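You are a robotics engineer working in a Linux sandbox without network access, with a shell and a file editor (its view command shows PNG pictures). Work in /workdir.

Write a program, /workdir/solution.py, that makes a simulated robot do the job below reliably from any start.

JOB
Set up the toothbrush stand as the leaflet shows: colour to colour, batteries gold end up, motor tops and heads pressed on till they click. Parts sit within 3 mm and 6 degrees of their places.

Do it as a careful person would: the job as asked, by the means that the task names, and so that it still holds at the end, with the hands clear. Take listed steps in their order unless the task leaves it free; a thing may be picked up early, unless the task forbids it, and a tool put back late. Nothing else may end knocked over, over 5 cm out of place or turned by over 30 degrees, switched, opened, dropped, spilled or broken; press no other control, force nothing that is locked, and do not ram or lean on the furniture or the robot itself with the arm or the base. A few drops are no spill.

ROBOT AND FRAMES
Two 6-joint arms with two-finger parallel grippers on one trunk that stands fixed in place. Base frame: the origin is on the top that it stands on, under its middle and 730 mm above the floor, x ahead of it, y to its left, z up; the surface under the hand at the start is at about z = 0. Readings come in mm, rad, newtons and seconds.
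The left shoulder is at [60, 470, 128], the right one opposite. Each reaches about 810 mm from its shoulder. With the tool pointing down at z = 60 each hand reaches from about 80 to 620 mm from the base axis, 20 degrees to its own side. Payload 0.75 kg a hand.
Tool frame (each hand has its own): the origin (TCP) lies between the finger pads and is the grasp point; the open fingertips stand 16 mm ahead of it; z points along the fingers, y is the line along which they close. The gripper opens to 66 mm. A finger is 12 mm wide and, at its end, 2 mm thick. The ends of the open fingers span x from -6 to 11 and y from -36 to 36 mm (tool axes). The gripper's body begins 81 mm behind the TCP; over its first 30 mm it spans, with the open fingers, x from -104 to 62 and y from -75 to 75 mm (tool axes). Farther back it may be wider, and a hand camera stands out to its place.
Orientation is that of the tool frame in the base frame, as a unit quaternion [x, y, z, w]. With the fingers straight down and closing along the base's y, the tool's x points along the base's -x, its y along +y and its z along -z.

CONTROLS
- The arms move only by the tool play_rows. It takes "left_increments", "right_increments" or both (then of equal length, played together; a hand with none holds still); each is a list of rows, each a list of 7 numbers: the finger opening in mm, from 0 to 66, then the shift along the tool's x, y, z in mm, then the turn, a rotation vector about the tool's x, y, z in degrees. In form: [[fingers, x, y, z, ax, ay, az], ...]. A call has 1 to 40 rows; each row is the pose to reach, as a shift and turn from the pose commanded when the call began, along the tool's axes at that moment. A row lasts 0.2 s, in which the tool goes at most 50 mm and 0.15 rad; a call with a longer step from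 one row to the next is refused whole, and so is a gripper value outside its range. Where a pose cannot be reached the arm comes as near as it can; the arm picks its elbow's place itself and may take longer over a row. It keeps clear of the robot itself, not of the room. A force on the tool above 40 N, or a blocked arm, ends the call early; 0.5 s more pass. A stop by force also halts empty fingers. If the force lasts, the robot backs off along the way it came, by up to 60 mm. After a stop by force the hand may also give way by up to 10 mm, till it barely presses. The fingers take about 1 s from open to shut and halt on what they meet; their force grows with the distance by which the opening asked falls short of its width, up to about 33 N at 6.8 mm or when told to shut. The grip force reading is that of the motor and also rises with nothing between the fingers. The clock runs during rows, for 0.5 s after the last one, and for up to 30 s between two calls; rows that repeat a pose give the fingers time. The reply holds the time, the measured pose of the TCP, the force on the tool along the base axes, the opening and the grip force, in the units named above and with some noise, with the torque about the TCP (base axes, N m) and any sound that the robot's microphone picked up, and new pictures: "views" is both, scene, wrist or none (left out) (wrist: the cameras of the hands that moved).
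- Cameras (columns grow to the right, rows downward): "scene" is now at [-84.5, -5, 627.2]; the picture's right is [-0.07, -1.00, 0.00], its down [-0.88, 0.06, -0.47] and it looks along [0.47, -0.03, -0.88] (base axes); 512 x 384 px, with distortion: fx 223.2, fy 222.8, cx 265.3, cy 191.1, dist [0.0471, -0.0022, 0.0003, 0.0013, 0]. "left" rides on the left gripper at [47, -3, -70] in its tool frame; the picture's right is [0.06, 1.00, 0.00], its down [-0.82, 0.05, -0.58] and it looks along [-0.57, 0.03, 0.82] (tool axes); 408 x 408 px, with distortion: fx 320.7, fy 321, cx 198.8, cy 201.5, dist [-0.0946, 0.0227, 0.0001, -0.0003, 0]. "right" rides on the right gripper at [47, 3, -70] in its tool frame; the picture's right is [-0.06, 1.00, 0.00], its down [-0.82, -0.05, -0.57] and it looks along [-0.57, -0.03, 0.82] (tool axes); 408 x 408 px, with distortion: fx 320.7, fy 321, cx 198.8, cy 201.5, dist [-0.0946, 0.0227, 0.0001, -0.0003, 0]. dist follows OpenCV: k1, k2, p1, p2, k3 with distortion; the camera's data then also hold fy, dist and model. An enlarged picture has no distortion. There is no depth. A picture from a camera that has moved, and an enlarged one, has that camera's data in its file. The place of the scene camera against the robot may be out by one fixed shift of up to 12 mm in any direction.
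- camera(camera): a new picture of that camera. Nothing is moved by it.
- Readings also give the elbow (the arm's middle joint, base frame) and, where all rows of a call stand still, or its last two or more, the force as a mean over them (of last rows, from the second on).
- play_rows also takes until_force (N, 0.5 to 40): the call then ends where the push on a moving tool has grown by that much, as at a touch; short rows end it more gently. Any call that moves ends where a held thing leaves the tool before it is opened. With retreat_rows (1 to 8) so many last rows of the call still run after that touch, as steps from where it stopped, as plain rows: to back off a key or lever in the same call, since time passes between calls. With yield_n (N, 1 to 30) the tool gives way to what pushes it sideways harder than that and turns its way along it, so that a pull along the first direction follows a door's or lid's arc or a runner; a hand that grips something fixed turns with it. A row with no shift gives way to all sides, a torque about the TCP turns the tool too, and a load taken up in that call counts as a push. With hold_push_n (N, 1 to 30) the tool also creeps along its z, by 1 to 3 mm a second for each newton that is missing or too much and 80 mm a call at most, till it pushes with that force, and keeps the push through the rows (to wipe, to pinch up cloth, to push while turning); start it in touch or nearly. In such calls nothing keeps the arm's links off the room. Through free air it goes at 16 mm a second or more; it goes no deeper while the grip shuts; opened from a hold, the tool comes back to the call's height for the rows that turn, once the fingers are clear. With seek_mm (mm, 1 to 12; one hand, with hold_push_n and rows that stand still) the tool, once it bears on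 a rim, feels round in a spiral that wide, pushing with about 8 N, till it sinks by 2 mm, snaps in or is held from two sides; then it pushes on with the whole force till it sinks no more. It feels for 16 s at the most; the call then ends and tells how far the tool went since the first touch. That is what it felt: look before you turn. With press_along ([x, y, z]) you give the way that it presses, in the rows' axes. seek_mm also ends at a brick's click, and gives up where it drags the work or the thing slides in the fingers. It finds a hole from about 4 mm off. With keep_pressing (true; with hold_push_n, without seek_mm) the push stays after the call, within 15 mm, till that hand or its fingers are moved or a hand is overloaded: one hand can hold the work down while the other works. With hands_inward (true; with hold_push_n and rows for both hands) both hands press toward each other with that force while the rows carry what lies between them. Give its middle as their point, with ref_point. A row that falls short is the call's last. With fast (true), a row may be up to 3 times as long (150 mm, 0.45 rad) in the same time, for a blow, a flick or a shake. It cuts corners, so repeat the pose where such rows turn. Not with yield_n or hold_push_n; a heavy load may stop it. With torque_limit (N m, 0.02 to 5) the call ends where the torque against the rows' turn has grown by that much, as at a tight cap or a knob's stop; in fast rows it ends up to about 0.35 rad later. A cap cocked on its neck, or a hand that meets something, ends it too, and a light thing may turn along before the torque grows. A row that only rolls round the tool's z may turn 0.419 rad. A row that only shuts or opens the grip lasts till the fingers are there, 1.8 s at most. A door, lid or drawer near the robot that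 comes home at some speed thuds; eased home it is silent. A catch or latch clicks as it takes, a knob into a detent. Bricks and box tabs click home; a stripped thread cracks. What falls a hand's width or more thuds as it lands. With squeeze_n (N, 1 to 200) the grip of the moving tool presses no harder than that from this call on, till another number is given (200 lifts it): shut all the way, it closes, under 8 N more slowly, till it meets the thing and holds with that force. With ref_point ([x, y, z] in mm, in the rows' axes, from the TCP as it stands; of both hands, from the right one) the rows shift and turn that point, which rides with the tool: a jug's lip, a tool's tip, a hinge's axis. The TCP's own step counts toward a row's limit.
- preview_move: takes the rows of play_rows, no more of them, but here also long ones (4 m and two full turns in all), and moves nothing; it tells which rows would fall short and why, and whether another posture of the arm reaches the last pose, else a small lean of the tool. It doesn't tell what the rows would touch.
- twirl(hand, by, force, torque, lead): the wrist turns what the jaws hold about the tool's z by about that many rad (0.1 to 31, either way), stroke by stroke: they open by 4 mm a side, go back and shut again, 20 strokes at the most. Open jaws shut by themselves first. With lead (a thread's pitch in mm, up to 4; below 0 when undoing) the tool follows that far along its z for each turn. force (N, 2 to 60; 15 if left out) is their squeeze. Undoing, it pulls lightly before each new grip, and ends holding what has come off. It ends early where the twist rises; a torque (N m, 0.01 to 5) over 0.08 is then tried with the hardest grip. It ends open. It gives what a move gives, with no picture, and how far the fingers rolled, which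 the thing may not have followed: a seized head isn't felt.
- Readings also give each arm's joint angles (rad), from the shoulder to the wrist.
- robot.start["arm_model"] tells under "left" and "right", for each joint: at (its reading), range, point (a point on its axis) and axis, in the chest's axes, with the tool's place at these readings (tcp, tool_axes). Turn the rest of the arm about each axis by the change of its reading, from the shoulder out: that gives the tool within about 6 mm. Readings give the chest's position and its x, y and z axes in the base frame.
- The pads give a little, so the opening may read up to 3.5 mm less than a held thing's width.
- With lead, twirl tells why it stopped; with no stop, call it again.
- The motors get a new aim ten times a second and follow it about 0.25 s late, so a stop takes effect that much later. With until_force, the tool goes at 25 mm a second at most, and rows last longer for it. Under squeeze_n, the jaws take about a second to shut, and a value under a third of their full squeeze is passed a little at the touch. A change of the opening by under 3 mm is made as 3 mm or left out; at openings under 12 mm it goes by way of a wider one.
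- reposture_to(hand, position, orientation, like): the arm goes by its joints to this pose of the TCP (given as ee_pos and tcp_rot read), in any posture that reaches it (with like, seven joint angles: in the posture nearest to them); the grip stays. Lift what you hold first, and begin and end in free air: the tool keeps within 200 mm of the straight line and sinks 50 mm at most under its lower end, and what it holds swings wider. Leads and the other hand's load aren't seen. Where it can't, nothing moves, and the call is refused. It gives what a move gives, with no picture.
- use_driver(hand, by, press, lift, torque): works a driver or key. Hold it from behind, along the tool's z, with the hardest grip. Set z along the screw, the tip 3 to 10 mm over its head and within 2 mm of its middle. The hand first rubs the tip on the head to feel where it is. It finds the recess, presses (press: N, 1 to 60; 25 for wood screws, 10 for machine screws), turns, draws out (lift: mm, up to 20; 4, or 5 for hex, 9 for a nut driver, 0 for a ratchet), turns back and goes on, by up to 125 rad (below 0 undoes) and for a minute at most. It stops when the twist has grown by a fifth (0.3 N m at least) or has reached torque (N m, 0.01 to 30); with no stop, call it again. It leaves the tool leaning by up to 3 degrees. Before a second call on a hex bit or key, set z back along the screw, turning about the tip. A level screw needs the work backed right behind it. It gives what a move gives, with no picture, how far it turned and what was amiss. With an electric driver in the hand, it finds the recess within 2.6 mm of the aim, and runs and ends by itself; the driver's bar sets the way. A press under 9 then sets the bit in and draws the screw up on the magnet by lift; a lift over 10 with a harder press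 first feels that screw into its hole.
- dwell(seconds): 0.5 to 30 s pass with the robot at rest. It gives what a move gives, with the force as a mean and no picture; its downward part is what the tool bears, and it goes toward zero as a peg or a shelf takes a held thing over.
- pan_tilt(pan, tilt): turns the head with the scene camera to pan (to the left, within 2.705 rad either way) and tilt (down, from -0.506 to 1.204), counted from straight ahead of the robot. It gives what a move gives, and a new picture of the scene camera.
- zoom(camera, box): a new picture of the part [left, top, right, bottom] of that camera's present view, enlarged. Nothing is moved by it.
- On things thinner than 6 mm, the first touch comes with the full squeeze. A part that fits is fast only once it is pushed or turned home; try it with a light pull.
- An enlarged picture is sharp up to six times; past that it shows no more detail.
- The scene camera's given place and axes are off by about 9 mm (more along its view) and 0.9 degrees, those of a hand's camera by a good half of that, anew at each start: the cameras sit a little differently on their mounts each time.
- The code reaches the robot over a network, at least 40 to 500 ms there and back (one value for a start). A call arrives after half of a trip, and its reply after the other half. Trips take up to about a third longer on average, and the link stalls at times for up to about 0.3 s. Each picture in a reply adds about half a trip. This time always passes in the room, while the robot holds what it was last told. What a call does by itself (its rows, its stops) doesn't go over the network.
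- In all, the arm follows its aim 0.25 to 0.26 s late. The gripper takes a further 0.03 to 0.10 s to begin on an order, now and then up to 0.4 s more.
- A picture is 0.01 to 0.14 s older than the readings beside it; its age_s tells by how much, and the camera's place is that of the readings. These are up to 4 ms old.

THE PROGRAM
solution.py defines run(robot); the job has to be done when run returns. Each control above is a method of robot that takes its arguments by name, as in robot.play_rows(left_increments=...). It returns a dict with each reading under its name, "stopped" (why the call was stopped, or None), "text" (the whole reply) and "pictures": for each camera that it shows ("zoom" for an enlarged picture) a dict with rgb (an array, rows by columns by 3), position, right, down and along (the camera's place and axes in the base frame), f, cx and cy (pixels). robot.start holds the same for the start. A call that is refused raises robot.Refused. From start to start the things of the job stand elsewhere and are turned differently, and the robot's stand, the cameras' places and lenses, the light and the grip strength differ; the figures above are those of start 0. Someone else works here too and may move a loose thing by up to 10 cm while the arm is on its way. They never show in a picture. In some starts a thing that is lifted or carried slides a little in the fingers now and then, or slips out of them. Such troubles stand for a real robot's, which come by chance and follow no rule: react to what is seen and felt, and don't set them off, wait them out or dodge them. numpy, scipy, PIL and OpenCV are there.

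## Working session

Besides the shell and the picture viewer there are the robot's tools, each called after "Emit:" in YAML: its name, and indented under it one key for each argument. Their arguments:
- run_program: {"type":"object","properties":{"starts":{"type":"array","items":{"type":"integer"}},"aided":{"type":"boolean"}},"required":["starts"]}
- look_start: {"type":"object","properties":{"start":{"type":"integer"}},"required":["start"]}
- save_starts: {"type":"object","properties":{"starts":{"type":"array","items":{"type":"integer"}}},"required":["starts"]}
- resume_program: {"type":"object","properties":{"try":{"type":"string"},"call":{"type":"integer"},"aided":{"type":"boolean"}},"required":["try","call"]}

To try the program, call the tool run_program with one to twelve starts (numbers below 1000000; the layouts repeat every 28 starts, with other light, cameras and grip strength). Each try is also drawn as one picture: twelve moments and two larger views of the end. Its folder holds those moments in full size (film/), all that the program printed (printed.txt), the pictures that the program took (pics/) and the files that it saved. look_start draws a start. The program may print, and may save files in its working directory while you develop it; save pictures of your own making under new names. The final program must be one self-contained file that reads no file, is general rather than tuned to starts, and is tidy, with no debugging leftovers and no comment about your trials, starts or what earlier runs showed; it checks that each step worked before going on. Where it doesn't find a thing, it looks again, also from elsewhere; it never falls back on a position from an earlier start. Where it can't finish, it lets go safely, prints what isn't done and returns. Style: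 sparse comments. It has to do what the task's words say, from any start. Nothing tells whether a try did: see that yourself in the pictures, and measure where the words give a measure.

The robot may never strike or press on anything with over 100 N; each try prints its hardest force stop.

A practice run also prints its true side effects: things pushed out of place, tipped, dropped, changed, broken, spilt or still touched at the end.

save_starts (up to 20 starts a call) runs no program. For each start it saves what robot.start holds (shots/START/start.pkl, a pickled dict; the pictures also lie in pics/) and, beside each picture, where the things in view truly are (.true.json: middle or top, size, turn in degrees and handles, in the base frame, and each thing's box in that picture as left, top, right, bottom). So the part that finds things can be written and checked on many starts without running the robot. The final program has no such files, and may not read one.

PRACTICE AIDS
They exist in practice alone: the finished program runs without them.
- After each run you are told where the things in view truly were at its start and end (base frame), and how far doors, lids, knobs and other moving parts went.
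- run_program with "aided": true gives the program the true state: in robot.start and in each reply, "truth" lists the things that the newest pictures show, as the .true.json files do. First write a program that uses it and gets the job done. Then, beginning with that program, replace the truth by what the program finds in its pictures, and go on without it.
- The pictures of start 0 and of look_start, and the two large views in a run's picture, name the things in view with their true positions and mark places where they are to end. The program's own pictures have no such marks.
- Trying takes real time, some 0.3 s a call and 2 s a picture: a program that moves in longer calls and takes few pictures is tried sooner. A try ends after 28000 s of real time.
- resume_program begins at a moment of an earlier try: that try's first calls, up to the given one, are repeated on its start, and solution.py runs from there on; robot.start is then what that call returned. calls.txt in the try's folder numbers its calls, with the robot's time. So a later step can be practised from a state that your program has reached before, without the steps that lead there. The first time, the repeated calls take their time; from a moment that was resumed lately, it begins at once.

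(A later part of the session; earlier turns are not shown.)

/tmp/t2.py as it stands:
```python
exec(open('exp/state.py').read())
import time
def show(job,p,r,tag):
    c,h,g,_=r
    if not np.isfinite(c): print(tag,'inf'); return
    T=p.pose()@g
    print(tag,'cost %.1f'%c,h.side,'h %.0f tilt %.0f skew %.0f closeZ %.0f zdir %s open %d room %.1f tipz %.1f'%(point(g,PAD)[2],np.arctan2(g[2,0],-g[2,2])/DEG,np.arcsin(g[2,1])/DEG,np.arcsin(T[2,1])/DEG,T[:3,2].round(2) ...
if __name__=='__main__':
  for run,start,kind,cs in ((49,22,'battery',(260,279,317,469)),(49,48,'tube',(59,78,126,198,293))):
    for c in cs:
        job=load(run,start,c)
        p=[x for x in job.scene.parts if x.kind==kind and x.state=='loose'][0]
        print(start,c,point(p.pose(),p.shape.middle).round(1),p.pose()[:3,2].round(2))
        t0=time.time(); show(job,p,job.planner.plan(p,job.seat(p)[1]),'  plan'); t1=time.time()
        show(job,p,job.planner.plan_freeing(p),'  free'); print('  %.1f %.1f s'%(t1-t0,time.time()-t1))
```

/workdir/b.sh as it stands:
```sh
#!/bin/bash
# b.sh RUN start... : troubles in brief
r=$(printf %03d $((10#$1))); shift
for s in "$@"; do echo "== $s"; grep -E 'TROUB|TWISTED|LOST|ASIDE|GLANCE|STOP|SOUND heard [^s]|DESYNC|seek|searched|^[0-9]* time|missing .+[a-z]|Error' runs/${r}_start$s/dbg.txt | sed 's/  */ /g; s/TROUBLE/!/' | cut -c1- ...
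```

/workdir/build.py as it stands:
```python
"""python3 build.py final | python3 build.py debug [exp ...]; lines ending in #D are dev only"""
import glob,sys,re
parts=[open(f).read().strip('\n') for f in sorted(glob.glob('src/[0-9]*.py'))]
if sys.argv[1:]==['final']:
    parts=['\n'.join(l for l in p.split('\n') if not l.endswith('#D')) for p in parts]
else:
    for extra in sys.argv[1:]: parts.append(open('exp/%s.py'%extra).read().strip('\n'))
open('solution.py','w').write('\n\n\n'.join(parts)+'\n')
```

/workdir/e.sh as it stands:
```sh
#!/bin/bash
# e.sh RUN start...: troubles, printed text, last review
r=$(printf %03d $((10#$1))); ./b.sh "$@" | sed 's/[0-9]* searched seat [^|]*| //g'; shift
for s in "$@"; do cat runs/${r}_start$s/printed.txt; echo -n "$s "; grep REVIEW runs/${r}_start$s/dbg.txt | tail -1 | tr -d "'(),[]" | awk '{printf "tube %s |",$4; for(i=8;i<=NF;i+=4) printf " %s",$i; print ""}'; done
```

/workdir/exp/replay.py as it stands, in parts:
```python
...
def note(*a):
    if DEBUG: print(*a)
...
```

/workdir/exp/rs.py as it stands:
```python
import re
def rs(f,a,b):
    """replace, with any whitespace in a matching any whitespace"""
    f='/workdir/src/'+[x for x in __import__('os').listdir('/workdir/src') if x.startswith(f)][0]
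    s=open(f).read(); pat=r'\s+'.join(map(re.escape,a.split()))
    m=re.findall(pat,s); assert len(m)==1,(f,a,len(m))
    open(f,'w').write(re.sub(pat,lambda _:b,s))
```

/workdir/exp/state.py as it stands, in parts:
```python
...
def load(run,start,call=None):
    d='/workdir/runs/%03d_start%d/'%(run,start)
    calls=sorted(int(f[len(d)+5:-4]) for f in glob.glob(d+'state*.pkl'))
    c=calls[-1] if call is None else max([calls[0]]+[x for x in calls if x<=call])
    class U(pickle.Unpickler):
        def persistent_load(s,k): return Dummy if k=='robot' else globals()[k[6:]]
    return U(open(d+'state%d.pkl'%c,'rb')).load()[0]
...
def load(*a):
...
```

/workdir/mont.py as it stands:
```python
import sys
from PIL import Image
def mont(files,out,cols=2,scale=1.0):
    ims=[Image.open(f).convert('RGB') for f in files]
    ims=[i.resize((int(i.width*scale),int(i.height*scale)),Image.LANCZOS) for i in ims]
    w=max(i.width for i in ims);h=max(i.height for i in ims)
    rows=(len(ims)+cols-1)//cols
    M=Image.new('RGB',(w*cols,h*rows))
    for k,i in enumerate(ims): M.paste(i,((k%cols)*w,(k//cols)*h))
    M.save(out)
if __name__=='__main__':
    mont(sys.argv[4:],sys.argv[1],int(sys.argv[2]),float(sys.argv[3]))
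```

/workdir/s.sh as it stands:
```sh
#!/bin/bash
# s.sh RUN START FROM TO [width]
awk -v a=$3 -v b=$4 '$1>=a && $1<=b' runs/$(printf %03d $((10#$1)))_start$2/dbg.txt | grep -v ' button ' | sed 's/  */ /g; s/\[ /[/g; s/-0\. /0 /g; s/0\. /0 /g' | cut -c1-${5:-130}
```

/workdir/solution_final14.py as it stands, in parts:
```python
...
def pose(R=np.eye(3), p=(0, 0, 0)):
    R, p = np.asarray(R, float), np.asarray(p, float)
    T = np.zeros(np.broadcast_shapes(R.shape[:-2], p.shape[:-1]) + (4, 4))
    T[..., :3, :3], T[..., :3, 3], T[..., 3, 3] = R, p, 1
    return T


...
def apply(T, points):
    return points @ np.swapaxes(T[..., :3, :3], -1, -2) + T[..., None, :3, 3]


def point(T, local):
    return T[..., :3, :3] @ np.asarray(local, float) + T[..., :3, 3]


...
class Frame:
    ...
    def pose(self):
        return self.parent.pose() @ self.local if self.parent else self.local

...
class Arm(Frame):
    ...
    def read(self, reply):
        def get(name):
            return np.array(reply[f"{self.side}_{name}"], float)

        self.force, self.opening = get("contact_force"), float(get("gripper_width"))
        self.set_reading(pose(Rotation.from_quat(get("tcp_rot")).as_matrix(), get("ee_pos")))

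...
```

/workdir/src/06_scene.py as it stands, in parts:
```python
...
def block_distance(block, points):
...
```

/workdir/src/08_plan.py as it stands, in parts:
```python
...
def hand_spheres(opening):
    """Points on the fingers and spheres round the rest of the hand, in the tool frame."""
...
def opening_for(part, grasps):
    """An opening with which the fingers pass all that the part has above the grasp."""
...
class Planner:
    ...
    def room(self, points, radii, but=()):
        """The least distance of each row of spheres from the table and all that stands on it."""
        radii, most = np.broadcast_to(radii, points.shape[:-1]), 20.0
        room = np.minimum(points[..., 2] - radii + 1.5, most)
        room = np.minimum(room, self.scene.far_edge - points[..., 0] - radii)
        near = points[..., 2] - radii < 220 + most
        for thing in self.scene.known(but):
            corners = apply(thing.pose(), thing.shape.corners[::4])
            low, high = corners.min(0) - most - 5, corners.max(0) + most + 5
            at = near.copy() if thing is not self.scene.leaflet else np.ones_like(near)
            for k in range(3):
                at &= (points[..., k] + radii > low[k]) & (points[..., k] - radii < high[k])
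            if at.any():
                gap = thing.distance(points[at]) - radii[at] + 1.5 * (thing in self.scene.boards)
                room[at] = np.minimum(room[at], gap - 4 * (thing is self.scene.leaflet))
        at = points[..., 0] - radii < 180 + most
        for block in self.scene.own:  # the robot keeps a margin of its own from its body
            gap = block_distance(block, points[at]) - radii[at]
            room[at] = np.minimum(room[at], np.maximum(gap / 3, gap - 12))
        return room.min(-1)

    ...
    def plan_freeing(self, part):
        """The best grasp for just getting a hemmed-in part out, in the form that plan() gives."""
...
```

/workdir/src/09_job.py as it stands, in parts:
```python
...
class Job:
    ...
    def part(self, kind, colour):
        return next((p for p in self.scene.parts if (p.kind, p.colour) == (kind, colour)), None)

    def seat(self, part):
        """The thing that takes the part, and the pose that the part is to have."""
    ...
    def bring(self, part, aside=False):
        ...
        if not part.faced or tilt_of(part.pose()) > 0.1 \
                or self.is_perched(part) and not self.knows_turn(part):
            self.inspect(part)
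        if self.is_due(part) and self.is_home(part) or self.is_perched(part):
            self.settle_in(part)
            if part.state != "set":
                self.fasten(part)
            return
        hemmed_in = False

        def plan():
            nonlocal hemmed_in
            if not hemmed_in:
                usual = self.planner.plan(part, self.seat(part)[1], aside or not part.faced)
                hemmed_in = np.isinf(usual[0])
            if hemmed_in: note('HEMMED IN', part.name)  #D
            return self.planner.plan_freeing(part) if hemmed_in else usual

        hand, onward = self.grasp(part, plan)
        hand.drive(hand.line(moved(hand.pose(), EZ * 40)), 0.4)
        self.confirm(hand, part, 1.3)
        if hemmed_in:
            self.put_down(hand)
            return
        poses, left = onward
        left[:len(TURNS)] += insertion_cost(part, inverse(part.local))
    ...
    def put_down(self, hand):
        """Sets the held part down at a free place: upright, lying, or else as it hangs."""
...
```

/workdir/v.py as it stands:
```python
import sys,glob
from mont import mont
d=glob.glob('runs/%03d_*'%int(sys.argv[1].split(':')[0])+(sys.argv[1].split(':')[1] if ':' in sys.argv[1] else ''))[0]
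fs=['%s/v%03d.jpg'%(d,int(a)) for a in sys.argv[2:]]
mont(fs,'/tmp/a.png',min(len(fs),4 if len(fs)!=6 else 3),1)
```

Emit:
run_program:
  starts: [22,48,76,78,104,106]

```text
start 22: the program ran to its end; ended at 1361 s after 743 calls; force stops 0; side effects: none; picture: runs/051_start22/film.png
truly, at the start (base frame, mm): red brush handle middle [279.0, 307.0, 47.0], turned -90.0 degrees; black brush battery middle [281.0, 402.0, 33.0], turned -148.0 degrees; yellow brush handle middle [353.0, 412.0, 47.0], turned -65.0 degrees; black brush battery middle [325.0, 330.0, 33.0], turned 76.0 degrees; green brush handle middle [318.0, 249.0, 47.0], turned 0.0 degrees; black brush battery middle [208.0, 473.0, 7.0], turned 0.0 degrees; blue brush handle middle [280.0, 441.0, 47.0], turned 171.0 degrees; black brush battery middle [409.0, 364.0, 25.0], turned -36.0 degrees; orange rinse beaker middle [387.0, 275.0, 46.0], turned 153.0 degrees; teal toothpaste tube middle [389.0, -144.0, 63.0], turned -113.0 degrees; red motor top middle [311.0, -111.0, 21.0], turned -47.0 degrees; red brush head middle [213.0, -261.0, 41.0], turned -90.0 degrees; yellow motor top middle [327.0, -261.0, 21.0], turned 52.0 degrees; yellow brush head middle [213.0, -207.0, 41.0], turned -90.0 degrees; green motor top middle [370.0, -78.0, 21.0], turned 83.0 degrees; green brush head middle [213.0, -153.0, 41.0], turned -90.0 degrees
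truly, at the end (base frame, mm): red brush handle middle [241.0, 161.0, 55.0], turned -92.0 degrees; yellow brush handle middle [241.0, 107.0, 55.0], turned -90.0 degrees; black brush battery middle [241.0, 107.0, 83.0], turned 65.0 degrees; green brush handle middle [241.0, 53.0, 55.0], turned -89.0 degrees; blue brush handle middle [241.0, -1.0, 55.0], turned -90.0 degrees; black brush battery middle [241.0, 160.0, 83.0], turned -53.0 degrees; orange rinse beaker middle [303.0, 134.0, 54.0], turned 150.0 degrees; teal toothpaste tube middle [302.0, 26.0, 71.0], turned -89.0 degrees; red motor top middle [241.0, 161.0, 124.0], turned -117.0 degrees; red brush head middle [240.0, 161.0, 171.0], turned -90.0 degrees; yellow motor top middle [241.0, 107.0, 124.0], turned -125.0 degrees; yellow brush head middle [240.0, 107.0, 171.0], turned -90.0 degrees; green motor top middle [241.0, 53.0, 124.0], turned -10.0 degrees; green brush head middle [239.0, 53.0, 171.0], turned -91.0 degrees; blue motor top middle [241.0, -1.0, 124.0], turned -16.0 degrees; blue brush head middle [240.0, -1.0, 171.0], turned -90.0 degrees

start 48: the program ran to its end; ended at 1197 s after 752 calls; force stops 0; side effects: none; picture: runs/051_start48/film.png
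truly, at the start (base frame, mm): red brush handle middle [236.0, 318.0, 47.0], turned -121.0 degrees; black brush battery middle [341.0, 424.0, 33.0], turned 148.0 degrees; yellow brush handle middle [254.0, 429.0, 47.0], turned 20.0 degrees; black brush battery middle [333.0, 383.0, 33.0], turned -19.0 degrees; green brush handle middle [412.0, 191.0, 13.0], turned 3.0 degrees; black brush battery middle [194.0, 337.0, 33.0], turned 1.0 degrees; blue brush handle middle [338.0, 334.0, 47.0], turned -116.0 degrees; black brush battery middle [240.0, 250.0, 33.0], turned 26.0 degrees; orange rinse beaker middle [455.0, 364.0, 26.0], turned 103.0 degrees; teal toothpaste tube middle [355.0, 7.0, 11.0], turned -4.0 degrees; red motor top middle [133.0, -181.0, 13.0], turned 55.0 degrees; red brush head middle [213.0, -261.0, 41.0], turned -90.0 degrees; yellow motor top middle [375.0, -261.0, 21.0], turned 106.0 degrees; yellow brush head middle [213.0, -207.0, 41.0], turned -90.0 degrees; green motor top middle [324.0, -197.0, 21.0], turned -166.0 degrees; green brush head middle [213.0, -153.0, 41.0], turned -90.0 degrees
truly, at the end (base frame, mm): red brush handle middle [241.0, 161.0, 55.0], turned -92.0 degrees; black brush battery middle [241.0, 53.0, 83.0], turned 137.0 degrees; yellow brush handle middle [241.0, 106.0, 55.0], turned -88.0 degrees; black brush battery middle [241.0, -1.0, 83.0], turned -19.0 degrees; green brush handle middle [241.0, 53.0, 55.0], turned -91.0 degrees; black brush battery middle [241.0, 160.0, 83.0], turned -9.0 degrees; blue brush handle middle [241.0, -1.0, 55.0], turned -90.0 degrees; black brush battery middle [241.0, 107.0, 83.0], turned 19.0 degrees; orange rinse beaker middle [302.0, 133.0, 54.0], turned 167.0 degrees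; teal toothpaste tube middle [303.0, 26.0, 71.0], turned -90.0 degrees; red motor top middle [241.0, 161.0, 124.0], turned 101.0 degrees; red brush head middle [239.0, 161.0, 171.0], turned -88.0 degrees; yellow motor top middle [241.0, 106.0, 124.0], turned -72.0 degrees; yellow brush head middle [239.0, 106.0, 171.0], turned -88.0 degrees; green motor top middle [241.0, 53.0, 124.0], turned -157.0 degrees; green brush head middle [240.0, 53.0, 171.0], turned -89.0 degrees

start 76: the program ran to its end; ended at 1303 s after 856 calls; force stops 0; side effects: none; picture: runs/051_start76/film.png
truly, at the start (base frame, mm): red brush handle middle [236.0, 318.0, 47.0], turned -121.0 degrees; black brush battery middle [341.0, 424.0, 33.0], turned 148.0 degrees; yellow brush handle middle [254.0, 429.0, 47.0], turned 20.0 degrees; black brush battery middle [333.0, 383.0, 33.0], turned -19.0 degrees; green brush handle middle [412.0, 191.0, 13.0], turned 3.0 degrees; black brush battery middle [194.0, 337.0, 33.0], turned 1.0 degrees; blue brush handle middle [338.0, 334.0, 47.0], turned -116.0 degrees; black brush battery middle [240.0, 250.0, 33.0], turned 26.0 degrees; orange rinse beaker middle [455.0, 364.0, 26.0], turned 103.0 degrees; teal toothpaste tube middle [355.0, 7.0, 11.0], turned -4.0 degrees; red motor top middle [133.0, -181.0, 13.0], turned 55.0 degrees; red brush head middle [213.0, -261.0, 41.0], turned -90.0 degrees; yellow motor top middle [375.0, -261.0, 21.0], turned 106.0 degrees; yellow brush head middle [213.0, -207.0, 41.0], turned -90.0 degrees; green motor top middle [324.0, -197.0, 21.0], turned -166.0 degrees; green brush head middle [213.0, -153.0, 41.0], turned -90.0 degrees
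truly, at the end (base frame, mm): red brush handle middle [241.0, 162.0, 55.0], turned -89.0 degrees; yellow brush handle middle [241.0, 108.0, 55.0], turned -90.0 degrees; black brush battery middle [241.0, -1.0, 83.0], turned -22.0 degrees; green brush handle middle [241.0, 54.0, 55.0], turned -89.0 degrees; blue brush handle middle [240.0, 0.0, 55.0], turned -88.0 degrees; orange rinse beaker middle [302.0, 134.0, 54.0], turned 168.0 degrees; teal toothpaste tube middle [302.0, 27.0, 71.0], turned -90.0 degrees; red motor top middle [241.0, 162.0, 124.0], turned -153.0 degrees; red brush head middle [239.0, 162.0, 171.0], turned -90.0 degrees; yellow motor top middle [241.0, 108.0, 124.0], turned -83.0 degrees; yellow brush head middle [239.0, 107.0, 171.0], turned -91.0 degrees; green motor top middle [241.0, 54.0, 124.0], turned -149.0 degrees; green brush head middle [239.0, 54.0, 171.0], turned -91.0 degrees; blue motor top middle [240.0, 0.0, 124.0], turned 178.0 degrees; blue brush head middle [239.0, 0.0, 171.0], turned -90.0 degrees; brush handle board middle [283.0, 359.0, 10.0], turned -90.0 degrees

start 78: the program ran to its end; ended at 1607 s after 1100 calls; force stops 0; side effects: none; picture: runs/051_start78/film.png
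truly, at the start (base frame, mm): red brush handle middle [279.0, 307.0, 47.0], turned -90.0 degrees; black brush battery middle [280.0, 402.0, 33.0], turned -148.0 degrees; yellow brush handle middle [352.0, 412.0, 47.0], turned -65.0 degrees; black brush battery middle [325.0, 330.0, 33.0], turned 76.0 degrees; green brush handle middle [318.0, 249.0, 47.0], turned 0.0 degrees; black brush battery middle [208.0, 473.0, 7.0], turned 0.0 degrees; blue brush handle middle [280.0, 441.0, 47.0], turned 171.0 degrees; black brush battery middle [409.0, 364.0, 25.0], turned -36.0 degrees; orange rinse beaker middle [387.0, 275.0, 46.0], turned 153.0 degrees; teal toothpaste tube middle [389.0, -144.0, 63.0], turned -113.0 degrees; red motor top middle [311.0, -111.0, 21.0], turned -47.0 degrees; red brush head middle [213.0, -261.0, 41.0], turned -90.0 degrees; yellow motor top middle [327.0, -261.0, 21.0], turned 52.0 degrees; yellow brush head middle [213.0, -207.0, 41.0], turned -90.0 degrees; green motor top middle [370.0, -78.0, 21.0], turned 83.0 degrees; green brush head middle [213.0, -153.0, 41.0], turned -90.0 degrees
truly, at the end (base frame, mm): red brush handle middle [241.0, 161.0, 55.0], turned -89.0 degrees; black brush battery middle [241.0, 53.0, 83.0], turned -152.0 degrees; yellow brush handle middle [241.0, 107.0, 55.0], turned -90.0 degrees; black brush battery middle [241.0, 161.0, 83.0], turned 72.0 degrees; green brush handle middle [241.0, 53.0, 55.0], turned -91.0 degrees; black brush battery middle [211.0, 472.0, 7.0], turned -4.0 degrees; blue brush handle middle [241.0, -1.0, 55.0], turned -90.0 degrees; black brush battery middle [241.0, 107.0, 83.0], turned -37.0 degrees; orange rinse beaker middle [303.0, 133.0, 54.0], turned 138.0 degrees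; teal toothpaste tube middle [304.0, 26.0, 71.0], turned -89.0 degrees; red motor top middle [241.0, 161.0, 124.0], turned 87.0 degrees; red brush head middle [239.0, 161.0, 171.0], turned -91.0 degrees; yellow motor top middle [241.0, 107.0, 124.0], turned -138.0 degrees; yellow brush head middle [239.0, 107.0, 171.0], turned -91.0 degrees; green motor top middle [241.0, 53.0, 124.0], turned -10.0 degrees; green brush head middle [239.0, 53.0, 171.0], turned -91.0 degrees
Not done: the blue top is not in its place.
Not done: the blue head is not in its place.
Not done: the battery is not in its place.

start 104: the program ran to its end; ended at 1299 s after 791 calls; force stops 0; side effects: none; picture: runs/051_start104/film.png
truly, at the start (base frame, mm): red brush handle middle [236.0, 318.0, 47.0], turned -121.0 degrees; black brush battery middle [341.0, 424.0, 33.0], turned 148.0 degrees; yellow brush handle middle [254.0, 429.0, 47.0], turned 20.0 degrees; black brush battery middle [333.0, 383.0, 33.0], turned -19.0 degrees; green brush handle middle [412.0, 191.0, 13.0], turned 3.0 degrees; black brush battery middle [194.0, 337.0, 33.0], turned 1.0 degrees; blue brush handle middle [338.0, 334.0, 47.0], turned -116.0 degrees; black brush battery middle [240.0, 250.0, 33.0], turned 26.0 degrees; orange rinse beaker middle [455.0, 365.0, 26.0], turned 103.0 degrees; teal toothpaste tube middle [355.0, 7.0, 11.0], turned -4.0 degrees; red motor top middle [133.0, -181.0, 13.0], turned 55.0 degrees; red brush head middle [213.0, -261.0, 41.0], turned -90.0 degrees; yellow motor top middle [375.0, -261.0, 21.0], turned 106.0 degrees; yellow brush head middle [213.0, -207.0, 41.0], turned -90.0 degrees; green motor top middle [324.0, -197.0,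 21.0], turned -166.0 degrees; green brush head middle [213.0, -153.0, 41.0], turned -90.0 degrees
truly, at the end (base frame, mm): red brush handle middle [241.0, 161.0, 55.0], turned -92.0 degrees; black brush battery middle [241.0, -1.0, 83.0], turned 143.0 degrees; yellow brush handle middle [241.0, 107.0, 55.0], turned -91.0 degrees; black brush battery middle [240.0, 52.0, 83.0], turned -21.0 degrees; green brush handle middle [241.0, 53.0, 55.0], turned -91.0 degrees; blue brush handle middle [241.0, -1.0, 55.0], turned -90.0 degrees; orange rinse beaker middle [303.0, 135.0, 54.0], turned -49.0 degrees; teal toothpaste tube middle [303.0, 27.0, 71.0], turned -90.0 degrees; red motor top middle [241.0, 161.0, 124.0], turned -146.0 degrees; red brush head middle [239.0, 161.0, 171.0], turned -87.0 degrees; yellow motor top middle [241.0, 107.0, 124.0], turned -74.0 degrees; yellow brush head middle [239.0, 107.0, 171.0], turned -87.0 degrees; green motor top middle [241.0, 53.0, 124.0], turned -89.0 degrees; green brush head middle [239.0, 53.0, 171.0], turned -88.0 degrees; blue motor top middle [241.0, -1.0, 124.0], turned -145.0 degrees; blue brush head middle [239.0, -1.0, 171.0], turned -92.0 degrees

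start 106: the program ran to its end; ended at 1248 s after 717 calls; force stops 0; side effects: none; picture: runs/051_start106/film.png
truly, at the start (base frame, mm): red brush handle middle [279.0, 307.0, 47.0], turned -90.0 degrees; black brush battery middle [281.0, 402.0, 33.0], turned -148.0 degrees; yellow brush handle middle [353.0, 412.0, 47.0], turned -65.0 degrees; black brush battery middle [325.0, 330.0, 33.0], turned 76.0 degrees; green brush handle middle [318.0, 249.0, 47.0], turned 0.0 degrees; black brush battery middle [208.0, 473.0, 7.0], turned 0.0 degrees; blue brush handle middle [280.0, 441.0, 47.0], turned 171.0 degrees; black brush battery middle [409.0, 364.0, 25.0], turned -36.0 degrees; orange rinse beaker middle [387.0, 275.0, 46.0], turned 153.0 degrees; teal toothpaste tube middle [389.0, -144.0, 63.0], turned -113.0 degrees; red motor top middle [311.0, -111.0, 21.0], turned -47.0 degrees; red brush head middle [213.0, -261.0, 41.0], turned -90.0 degrees; yellow motor top middle [327.0, -261.0, 21.0], turned 52.0 degrees; yellow brush head middle [213.0, -207.0, 41.0], turned -90.0 degrees; green motor top middle [370.0, -78.0, 21.0], turned 83.0 degrees; green brush head middle [213.0, -153.0, 41.0], turned -90.0 degrees
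truly, at the end (base frame, mm): red brush handle middle [241.0, 161.0, 55.0], turned -90.0 degrees; yellow brush handle middle [241.0, 107.0, 55.0], turned -90.0 degrees; black brush battery middle [242.0, 108.0, 83.0], turned 69.0 degrees; green brush handle middle [241.0, 53.0, 55.0], turned -90.0 degrees; blue brush handle middle [241.0, -1.0, 55.0], turned -89.0 degrees; black brush battery middle [241.0, 161.0, 83.0], turned -33.0 degrees; orange rinse beaker middle [302.0, 133.0, 54.0], turned 141.0 degrees; teal toothpaste tube middle [303.0, 27.0, 71.0], turned -91.0 degrees; red motor top middle [241.0, 161.0, 124.0], turned -101.0 degrees; red brush head middle [239.0, 161.0, 172.0], turned -89.0 degrees; yellow motor top middle [241.0, 107.0, 124.0], turned -148.0 degrees; yellow brush head middle [240.0, 107.0, 171.0], turned -90.0 degrees; green motor top middle [241.0, 53.0, 124.0], turned 121.0 degrees; green brush head middle [239.0, 53.0, 171.0], turned -91.0 degrees; blue motor top middle [241.0, -1.0, 124.0], turned -26.0 degrees; blue brush head middle [239.0, -1.0, 171.0], turned -90.0 degrees
```

```bash
cd /workdir; ./e.sh 51 22 48 76 78 104 106 | cut -c1-400; grep -n -E "TROUBLE|HEMMED|plan battery|LOST|closed|at grasp" runs/051_start78/dbg.txt | cut -d: -f2- | awk '$1>=240 && $1<800' | cut -c1-150 | head -120
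```

```text
== 22
20 survey 1 missing ['battery', 'battery'] | 210 ! missed the battery | 297 searched True 91 | (+1) 743 time 964 | 
== 48
66 searched True 19 | 502 TWISTED tube [-4.2] [-0.1] | (+1) 752 time 937 | 
== 76
98 searched True 31 | 231 GLANCE green handle 78 | 231 ! the green handle has been moved | 248 LOST green handle | 260 STOPPED stopped in row 6 (left hand): the held thing left the tool; the commanded pose | 260 ! stopped in row 6 (left hand): the held thing left the tool; the commanded pose is no | 614 TWISTED tube [10.7] [-0.9] | (+1) 856 time 1022 | 
== 78
257 ! out of reach | (+15) 890 TWISTED tube [7.7] [0.4] | 1100 time 1244 | 
== 104
33 searched True 8 | 735 TWISTED red handle [0.5 6.2] [-2.7 2.8] | 748 TWISTED yellow handle [1. 4.4] [-1.6 1.3] | 763 TWISTED green handle [3. 4.6] [2.1 4.1] | 777 TWISTED green handle [2.1 4.1] [-4.3 -1.9] | 790 TWISTED green handle [-4.3 -1.9] [-1.2 1.1] | 791 time 1005 | 
== 106
(+1) 717 time 930 | 
22 tube 1.2 | -1.5 -1.0 0.7 -0.0 1.0 -0.4 -2.2 -0.0
48 tube 1.2 | -1.6 2.4 -0.1 0.2 2.8 2.2 -0.0 -1.9
76 tube 0.2 | 0.7 -1.5 0.9 0.6 1.4 -0.7 -1.1 0.9
Not done: the blue top is not in its place.
Not done: the blue head is not in its place.
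Not done: the battery is not in its place.
78 tube 0.0 | 0.1 0.0 -0.7 -0.4 0.0 -0.4 -0.8
104 tube 0.1 | 0.5 1.0 3.2 -1.7 6.2 4.4 4.7 -1.7
106 tube -1.1 | -0.8 -0.9 0.5 0.6 1.9 0.1 -0.9 0.2
244 plan battery cost 16.8 left tilt 50 at 46 room 2.1
248 plan battery cost 18.5 left tilt 50 at 46 room 1.6
257 TROUBLE out of reach
280 plan battery cost 23.6 left tilt 40 at 47 room 1.9
284 plan battery cost 22.3 left tilt 40 at 47 room 2.3
288 TROUBLE out of reach
309 plan battery cost 25.2 left tilt 40 at 47 room 2.4
313 plan battery cost 25.0 left tilt 40 at 47 room 2.5
317 TROUBLE out of reach
338 plan battery cost 28.1 left tilt 40 at 47 room 2.5
342 plan battery cost 28.0 left tilt 40 at 47 room 2.5
346 TROUBLE out of reach
367 plan battery cost 31.1 left tilt 40 at 47 room 2.5
371 plan battery cost 31.0 left tilt 40 at 47 room 2.5
375 TROUBLE out of reach
396 plan battery cost 34.0 left tilt 40 at 47 room 2.5
400 plan battery cost 33.9 left tilt 40 at 47 room 2.5
404 TROUBLE out of reach
425 plan battery cost 37.0 left tilt 40 at 47 room 2.5
429 plan battery cost 36.9 left tilt 40 at 47 room 2.5
433 TROUBLE out of reach
454 plan battery cost 40.0 left tilt 40 at 47 room 2.5
458 plan battery cost 39.9 left tilt 40 at 47 room 2.5
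462 TROUBLE out of reach
483 plan battery cost 43.1 left tilt 40 at 47 room 2.5
487 plan battery cost 43.0 left tilt 40 at 47 room 2.5
491 TROUBLE out of reach
512 plan battery cost 46.0 left tilt 40 at 47 room 2.5
516 plan battery cost 45.9 left tilt 40 at 47 room 2.5
520 TROUBLE out of reach
541 plan battery cost 49.1 left tilt 40 at 47 room 2.5
545 plan battery cost 49.0 left tilt 40 at 47 room 2.5
549 TROUBLE out of reach
570 plan battery cost 52.0 left tilt 40 at 47 room 2.5
574 plan battery cost 51.9 left tilt 40 at 47 room 2.5
578 TROUBLE out of reach
599 plan battery cost 55.1 left tilt 40 at 47 room 2.5
603 plan battery cost 55.0 left tilt 40 at 47 room 2.5
607 TROUBLE out of reach
628 plan battery cost 58.0 left tilt 40 at 47 room 2.5
632 plan battery cost 57.9 left tilt 40 at 47 room 2.5
636 TROUBLE out of reach
657 plan battery cost 61.0 left tilt 40 at 47 room 2.5
661 plan battery cost 60.9 left tilt 40 at 47 room 2.5
665 TROUBLE out of reach
686 plan battery cost 64.1 left tilt 40 at 47 room 2.5
690 plan battery cost 64.0 left tilt 40 at 47 room 2.5
694 TROUBLE out of reach
724 at grasp [ 0.6 -0.7  0.7 -0.2 -0.   0.3]
725 closed 24.7 want 26.0
767 at grasp [-1.  -0.2  0.6 -0.   0.1 -0.1]
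768 closed 24.7 want 26.0
787 at grasp [-0.2 -0.2  0.1  0.2 -0.1  0.1]
788 closed 24.9 want 26.0
```

```bash
cd /workdir; ./s.sh 51 78 244 290 260; echo; for s in 22 106; do grep -E "TROUBLE|HEMMED|plan battery|LOST|closed|at grasp|goes to" runs/051_start$s/dbg.txt | awk '$1>=170 && $1<330' | cut -c1-150; echo; done; for s in 48 76 104; do grep -E "TROUBLE|HEMMED|plan tube|LOST|closed|at grasp|goes to" runs/051_start$s/dbg.txt | awk '$1>=30 && $1<150' | cut -c1-150; echo; done
```

```text
244 v80 True d [0.5 -0.1 -0.2 0.8 -0.1 0 ] cam 0.3 n1 
244 plan battery cost 16.8 left tilt 50 at 46 room 2.1
244 hover at 45
248 v81 True d [2. -3.2 -0.8 -0.1 -0.3 -0.2] cam 2.5 n4 
248 plan battery cost 18.5 left tilt 50 at 46 room 1.6
248 hover at 45
250 v82 True d [0.2 -0.5 -1.1 0.2 -0.3 -0.1] cam 1.2 n4 
254 v83 True d [-0.2 -0.2 -0.4 0.1 -0.2 -0.3] cam 0.5 n5 
257 TROUBLE out of reach
258 REFUSED reposture_to it found no way there; nothing moved
278 survey 84 missing []
278 ===== battery 338s
280 v85 True d [-2.6 2.4 2.4 0.5 0.2 -0.5] cam 2.8 n1 
280 plan battery cost 23.6 left tilt 40 at 47 room 1.9
280 hover at 45
284 v86 True d [0.2 -0.4 -2.5 0.4 -0.8 0.3] cam 2.7 n4 
284 plan battery cost 22.3 left tilt 40 at 47 room 2.3
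284 hover at 45
286 v87 True d [0.1 0.2 0.4 -0.1 -0.1 -0.1] cam 0.5 n4 
288 TROUBLE out of reach

173 at grasp [ 1.  -0.1  0.3  0.1  0.1 -0.1]
174 closed 12.7 want 14.0
176 goes to 0 [240.5 157.8  58.8] left 0.0
189 plan battery cost 26.5 left tilt -135 at 20 room 1.6
194 HEMMED IN battery
194 plan battery cost 3.2 left tilt 135 at 24 room 3.5
196 HEMMED IN battery
196 plan battery cost 0.7 left tilt 128 at 25 room 8.3
208 at grasp [ 0.4 -0.1 -0.6 -0.   0.   0.3]
209 closed 0.0 want 14.0
210 TROUBLE missed the battery
228 plan battery cost 3.2 left tilt 0 at 42 room 20.0
232 plan battery cost 3.2 left tilt 0 at 42 room 20.0
236 at grasp [-0.4  0.7  0.8  0.2  0.1 -0. ]
237 closed 12.7 want 14.0
239 goes to 0 [241.9 104.9  57.5] left 0.0
250 plan battery cost 12.2 left tilt 50 at 23 room 4.2
254 plan battery cost 12.1 left tilt 50 at 23 room 4.2
258 at grasp [-0.   0.8  0.8 -0.1 -0.  -0. ]
259 closed 12.5 want 14.0
261 goes to 1 [295. 400.   8.] left 8.2
269 plan battery cost 3.2 left tilt 0 at 42 room 20.0
273 plan battery cost 3.2 left tilt 0 at 42 room 20.0
277 at grasp [-0.2 -0.7  1.  -0.1  0.1 -0. ]
278 closed 12.7 want 14.0
280 goes to 0 [242.4  51.4  57.6] left 0.0
291 HEMMED IN battery
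291 plan battery cost 5.2 left tilt 132 at 19 room 2.7
295 HEMMED IN battery
295 plan battery cost 1.3 left tilt 75 at 25 room 5.0
297 HEMMED IN battery
297 plan battery cost 4.4 left tilt 129 at 23 room 3.1
308 at grasp [ 0.2 -0.3 -1.  -0.   0.2  0.1]
309 closed 12.7 want 14.0

171 plan battery cost 3.2 left tilt 0 at 43 room 20.0
175 at grasp [-0.  -0.   0.6  0.   0.1  0.1]
176 closed 12.9 want 14.0
178 goes to 0 [240.3 158.6  58.9] left 0.0
187 plan battery cost 3.2 left tilt 0 at 42 room 20.0
191 plan battery cost 3.2 left tilt 0 at 42 room 20.0
195 at grasp [-0.2 -0.3  0.7  0.   0.   0.1]
196 closed 12.9 want 14.0
198 goes to 0 [241.1 104.6  59.2] left 0.0
207 plan battery cost 3.2 left tilt 0 at 42 room 20.0
211 plan battery cost 3.2 left tilt 0 at 42 room 20.0
215 at grasp [ 0.9 -0.7 -0.   0.2  0.3  0.2]
216 closed 12.9 want 14.0
218 goes to 0 [241.8  50.7  59.1] left 0.0
229 HEMMED IN battery
229 plan battery cost 3.7 left tilt 132 at 18 room 3.8
233 HEMMED IN battery
233 plan battery cost 0.9 left tilt 105 at 24 room 7.2
235 HEMMED IN battery
235 plan battery cost 2.1 left tilt 136 at 12 room 5.3
244 at grasp [ 3.   1.2 -1.5  4.2 -9.3 -1.9]
245 closed 12.9 want 14.0
257 plan battery cost 8.8 left tilt 50 at 46 room 5.6
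261 plan battery cost 8.9 left tilt 50 at 46 room 5.0
265 at grasp [ 0.3 -1.1 -0.4  0.1  0.3 -0.1]
266 closed 12.9 want 14.0
268 goes to 0 [243.4  -2.8  59. ] left 4.4
295 at grasp [ 0.4 -0.4 -2.1 -0.1 -0.2 -0. ]
296 closed 25.0 want 26.0
298 goes to 0 [240.2 104.8  94.6] left 4.5
326 at grasp [-0.4  0.7  0.9 -0.1 -0.1  0.5]
327 closed 25.0 want 26.0
329 goes to 1 [ 325. -230.    8.] left 5.7

46 at grasp [ 0.1 -0.6  1.1 -0.1  0.2 -0. ]
47 closed 48.2 want 50.9
49 goes to 0 [306.7 129.4  17. ] left 1.1
66 plan tube cost 8.6 left tilt 50 at 41 room 3.3
70 HEMMED IN tube
70 plan tube cost 3.1 right tilt -109 at 8 room 5.4
74 HEMMED IN tube
74 plan tube cost 2.9 right tilt -104 at 8 room 8.0
83 at grasp [-0.1 -0.9 -0.5  0.1  0.1  0. ]
84 closed 29.2 want 31.2
98 plan tube cost 9.0 left tilt 40 at 41 room 6.1
103 plan tube cost 10.3 left tilt 40 at 41 room 3.1
109 at grasp [-0.4  0.1 -0.1 -3.2 -0.6  2.8]
110 closed 32.0 want 35.0
112 goes to 0 [304.3  22.3  17.5] left 3.1
134 at grasp [-1.1  0.3 -0.2  0.1 -0.   0.2]
135 closed 25.0 want 26.0
137 goes to 0 [242.1  -4.4  17.3] left 0.0

48 at grasp [-0.4  0.3  0.4  0.2  0.7 -0.3]
49 closed 48.6 want 50.9
51 goes to 0 [306.8 128.8  16.9] left 1.3
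64 HEMMED IN tube
64 plan tube cost 3.2 left tilt 73 at 7 room 7.5
68 HEMMED IN tube
68 plan tube cost 2.8 right tilt -121 at 8 room 6.1
71 HEMMED IN tube
71 plan tube cost 2.3 right tilt -98 at 7 room 8.7
77 at grasp [ 0.5 -0.8 -0.6 -0.2  0.3  0. ]
78 closed 27.3 want 31.9
100 plan tube cost 8.1 right tilt 59 at 39 room 7.1
104 plan tube cost 9.3 right tilt 59 at 40 room 4.5
106 plan tube cost 9.1 right tilt 59 at 40 room 5.4
117 at grasp [-0.8 -0.4  1.2  0.1 -0.1 -0. ]
118 closed 33.0 want 34.9
120 goes to 0 [304.8  22.8  17.5] left 5.6
141 at grasp [-0.2  0.8  0.7 -0.1  0.1  0.1]
142 closed 25.0 want 26.0
144 goes to 0 [243.2  -3.7  17.3] left 0.0

33 plan tube cost 8.1 left tilt 50 at 41 room 3.8
40 HEMMED IN tube
40 plan tube cost 3.4 right tilt -118 at 7 room 4.9
43 HEMMED IN tube
43 plan tube cost 2.5 right tilt -105 at 8 room 6.8
49 at grasp [-0.1 -0.8 -1.2  0.2  0.3  0.3]
50 closed 27.6 want 31.9
84 at grasp [-0.2 -0.   0.6  0.1  0.   0.1]
85 closed 48.3 want 51.0
87 goes to 0 [307.  130.3  17.5] left 2.5
102 plan tube cost 6.2 right tilt 50 at 39 room 9.3
106 plan tube cost 6.3 right tilt 50 at 39 room 7.5
110 at grasp [ 0.8 -0.2 -0.8  0.2 -0.4  0. ]
111 closed 32.5 want 35.2
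113 goes to 0 [303.9  23.   17.8] left 4.2
133 at grasp [ 0.5 -0.4  0.2  0.2 -0.  -0.1]
134 closed 24.9 want 26.0
136 goes to 0 [242.7  -3.5  17.6] left 0.0
```

```bash
cd /workdir; ./s.sh 51 22 186 212 200; python3 v.py 51:22 $(./s.sh 51 22 186 210 | grep -o ' v[0-9]*' | tr -d ' v' | tr '\n' ' ')
```

```text
187 v58 True d [-0.7 0.6 -1.7 -1. 0.2 0 ] cam 0.5 n6 
187 SET battery [0.6 0.6 0.7 0 ] False
187 ===== battery 236s
189 v59 True d [-1.5 -2.7 1.2 -3.4 2.5 -0.2] cam 0.9 n1 
189 plan battery cost 26.5 left tilt -135 at 20 room 1.6
189 hover at 45
194 v60 True d [1.6 2.3 -1.1 1.7 -0.8 0.1] cam 1.2 n1 
194 HEMMED IN battery
194 plan battery cost 3.2 left tilt 135 at 24 room 3.5
194 hover at 45
196 v61 True d [-11.3 -1.5 -5.3 0 9.7 -0.1] cam 0.4 n1 
196 HEMMED IN battery
196 plan battery cost 0.7 left tilt 128 at 25 room 8.3
196 hover at 45
198 v62 True d [1. -2.8 3.2 -1. -2.8 -1.9] cam 5.7 n1 
200 v63 True d [-0.3 -0.5 0.3 0.5 -1.9 0 ] cam 0.5 n1 
206 v64 True d [0.1 -0.3 0.2 -0.1 -0.3 -0.1] cam 0.3 n1 
208 at grasp [0.4 -0.1 -0.6 0 0 0.3]
209 closed 0.0 want 14.0
210 TROUBLE missed the battery
```

View /tmp/a.png

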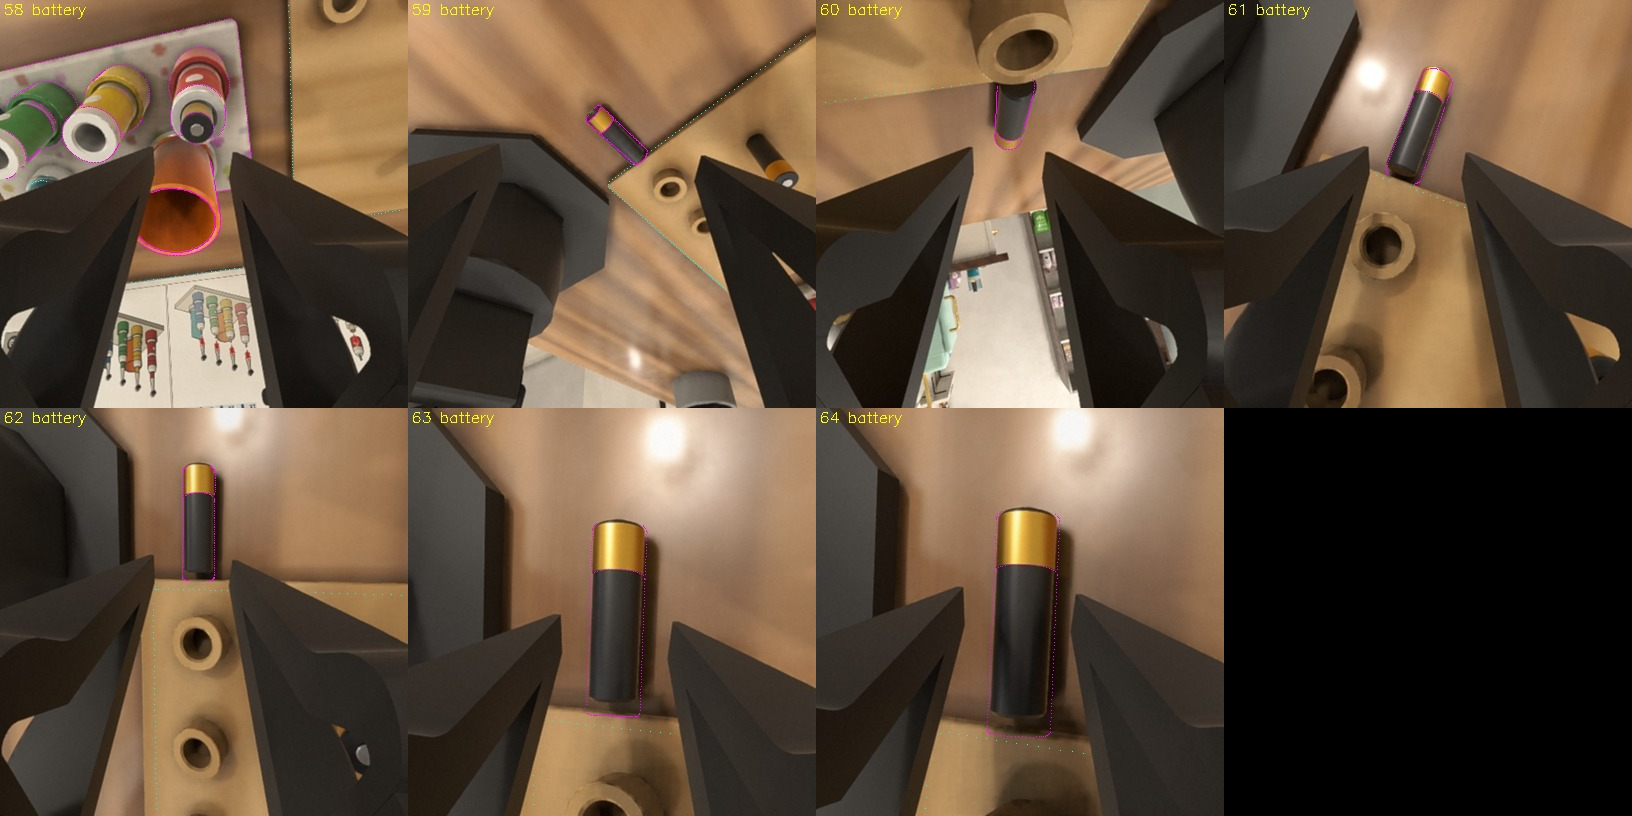

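```bash
cd /workdir; python3 - <<'E'
exec(open('exp/rs.py').read())
rs('09','''hemmed_in = False

        def plan():
            nonlocal hemmed_in
            if not hemmed_in:
                usual = self.planner.plan(part, self.seat(part)[1], aside or not part.faced)
                hemmed_in = np.isinf(usual[0])
            if hemmed_in: note('HEMMED IN', part.name)  #D
            return self.planner.plan_freeing(part) if hemmed_in else usual
''','''freeing = len(part.shunned) % 4 > 1  # after two failures, it is first moved elsewhere

        def plan():
            nonlocal freeing
            for freeing in (freeing, not freeing):
                found = self.planner.plan_freeing(part) if freeing \\
                    else self.planner.plan(part, self.seat(part)[1], aside or not part.faced)
                if np.isfinite(found[0]):
                    break
            if freeing: note('HEMMED IN', part.name)  #D
            return found

        ''')
rs('09','''if hemmed_in:
            self.put_down(hand)
            return''','''if freeing:
            self.put_down(hand)
            part.shunned.clear()
            return''')
rs('08','np.maximum(gap / 3, gap - 12)','np.maximum(gap / 2 - 3, gap - 12)')
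E
sed -n '/def bring/,/def set_down/p' src/09_job.py
cat > /tmp/t7.py <<'E'
__name__='x'
exec(open('/tmp/t2.py').read())
for run,start,cs in ((51,78,(244,280,400)),(51,22,(189,291)),(51,106,(229,)),(49,22,(317,))):
  for c in cs:
    job=load(run,start,c); p=max([x for x in job.scene.parts if x.kind=='battery' and x.state=='loose'],key=lambda p:p.pose()[1,3])
    p.shunned=[]
    print(start,c,point(p.pose(),p.shape.middle).round(1),p.pose()[:3,2].round(2))
    show(job,p,job.planner.plan(p,job.seat(p)[1]),'  plan'); r=job.planner.plan_freeing(p); show(job,p,r,'  free')
    s=hand_spheres(opening_for(p,r[2])); pts=apply(p.pose()@r[2],s[:,:3]); print('   gap',min((block_distance(b,pts)-s[:,3]).min() for b in job.scene.own).round(1))
E
python3 /tmp/t7.py
```

```text
    def bring(self, part, aside=False):
        """Moves the part one stage on: to its seat, or to where it can be gripped anew."""
        if not part.faced or tilt_of(part.pose()) > 0.1 \
                or self.is_perched(part) and not self.knows_turn(part):
            self.inspect(part)
        if self.is_due(part) and self.is_home(part) or self.is_perched(part):
            self.settle_in(part)
            if part.state != "set":
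                self.fasten(part)
            return
        freeing = len(part.shunned) % 4 > 1  # after two failures, it is first moved elsewhere

        def plan():
            nonlocal freeing
            for freeing in (freeing, not freeing):
                found = self.planner.plan_freeing(part) if freeing \
                    else self.planner.plan(part, self.seat(part)[1], aside or not part.faced)
                if np.isfinite(found[0]):
                    break
            if freeing: note('HEMMED IN', part.name)  #D
            return found

        

        hand, onward = self.grasp(part, plan)
        hand.drive(hand.line(moved(hand.pose(), EZ * 40)), 0.4)
        self.confirm(hand, part, 1.3)
        if freeing:
            self.put_down(hand)
            part.shunned.clear()
            return
        poses, left = onward
        left[:len(TURNS)] += insertion_cost(part, inverse(part.local))
        k = self.choose(hand, poses, left)
        note('goes to', k // 24, poses[k][:3, 3], 'left %.1f' % left[k])  #D
        if k < len(TURNS):
            self.insert(hand, TURNS[k])
        else:
            self.set_down(hand, poses[k])

    def set_down(self, hand, place):
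78 244 [204.2 473.1   8.1] [-0.05  1.    0.04]
  plan cost 18.6 left h 47 tilt -40 skew 0 closeZ 15 zdir [-0.13 -0.75 -0.65] open 24 room 2.2 tipz 8.1 own 2.2 q [ 46.  10. 142. -23.  71. -41.]
  free cost 3.0 left h 25 tilt 132 skew 18 closeZ -0 zdir [-0.25  0.66 -0.71] open 32 room 3.7 tipz 6.0 own 3.7 q [-36.   7. 144.  28.  68.  11.]
   gap 13.5
78 280 [203.6 469.8   7.3] [0.05 1.   0.02]
  plan inf
  free cost 4.3 left h 22 tilt 131 skew 20 closeZ -3 zdir [-0.24  0.64 -0.73] open 34 room 3.8 tipz 6.8 own 3.8 q [-37.   5. 145.  26.  67.  16.]
   gap 13.5
78 400 [204.9 470.6   6.5] [0.06 1.   0.  ]
  plan inf
  free cost 4.5 left h 25 tilt -60 skew 33 closeZ 0 zdir [-0.3  -0.4  -0.87] open 42 room 3.3 tipz 4.5 own 3.3 q [ 21.  -3. 146. -14.  61. -26.]
   gap 12.7
22 189 [203.1 471.2   7. ] [-0.02  1.    0.01]
  plan inf
  free cost 3.8 left h 20 tilt 132 skew 18 closeZ -2 zdir [-0.25  0.64 -0.73] open 32 room 3.2 tipz 5.5 own 3.2 q [-37.   6. 145.  26.  67.  13.]
   gap 13.0
22 291 [196.8 470.5   6.7] [0.01 1.   0.02]
  plan inf
  free cost 6.5 left h 16 tilt 130 skew 18 closeZ -4 zdir [-0.26  0.62 -0.74] open 32 room 2.4 tipz 5.5 own 2.4 q [-38.   6. 144.  25.  68.  16.]
   gap 10.7
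106 229 [202.5 471.7   6.8] [-0.03  1.    0.01]
  plan inf
  free cost 4.2 left h 15 tilt 128 skew 19 closeZ -1 zdir [-0.24  0.59 -0.77] open 32 room 3.4 tipz 5.7 own 3.4 q [-37.   3. 145.  25.  66.  14.]
   gap 12.9
22 317 [200.8 471.4   7. ] [-0.04  1.    0.02]
  plan inf
  free cost 4.2 left h 19 tilt 131 skew 18 closeZ -3 zdir [-0.27  0.63 -0.72] open 32 room 3.0 tipz 5.8 own 3.0 q [-37.   6. 143.  25.  68.  14.]
   gap 12.1
```

```bash
cd /workdir; python3 - <<'E'
s=open('src/09_job.py').read()
s=s.replace("            return found\n\n        \n\n","            return found\n\n")
open('src/09_job.py','w').write(s)
E
python3 lint.py; python3 build.py debug e8; rm -rf src_bak15; cp -r src src_bak15; df -h /workdir | tail -1
```

```text
2814 lines; comments 28 ; lengths >100: 0 >110: 0 >120: 0
unused arg rate _
unused arg slopes self
/dev/vda        252G   31G   51G  38% /
```

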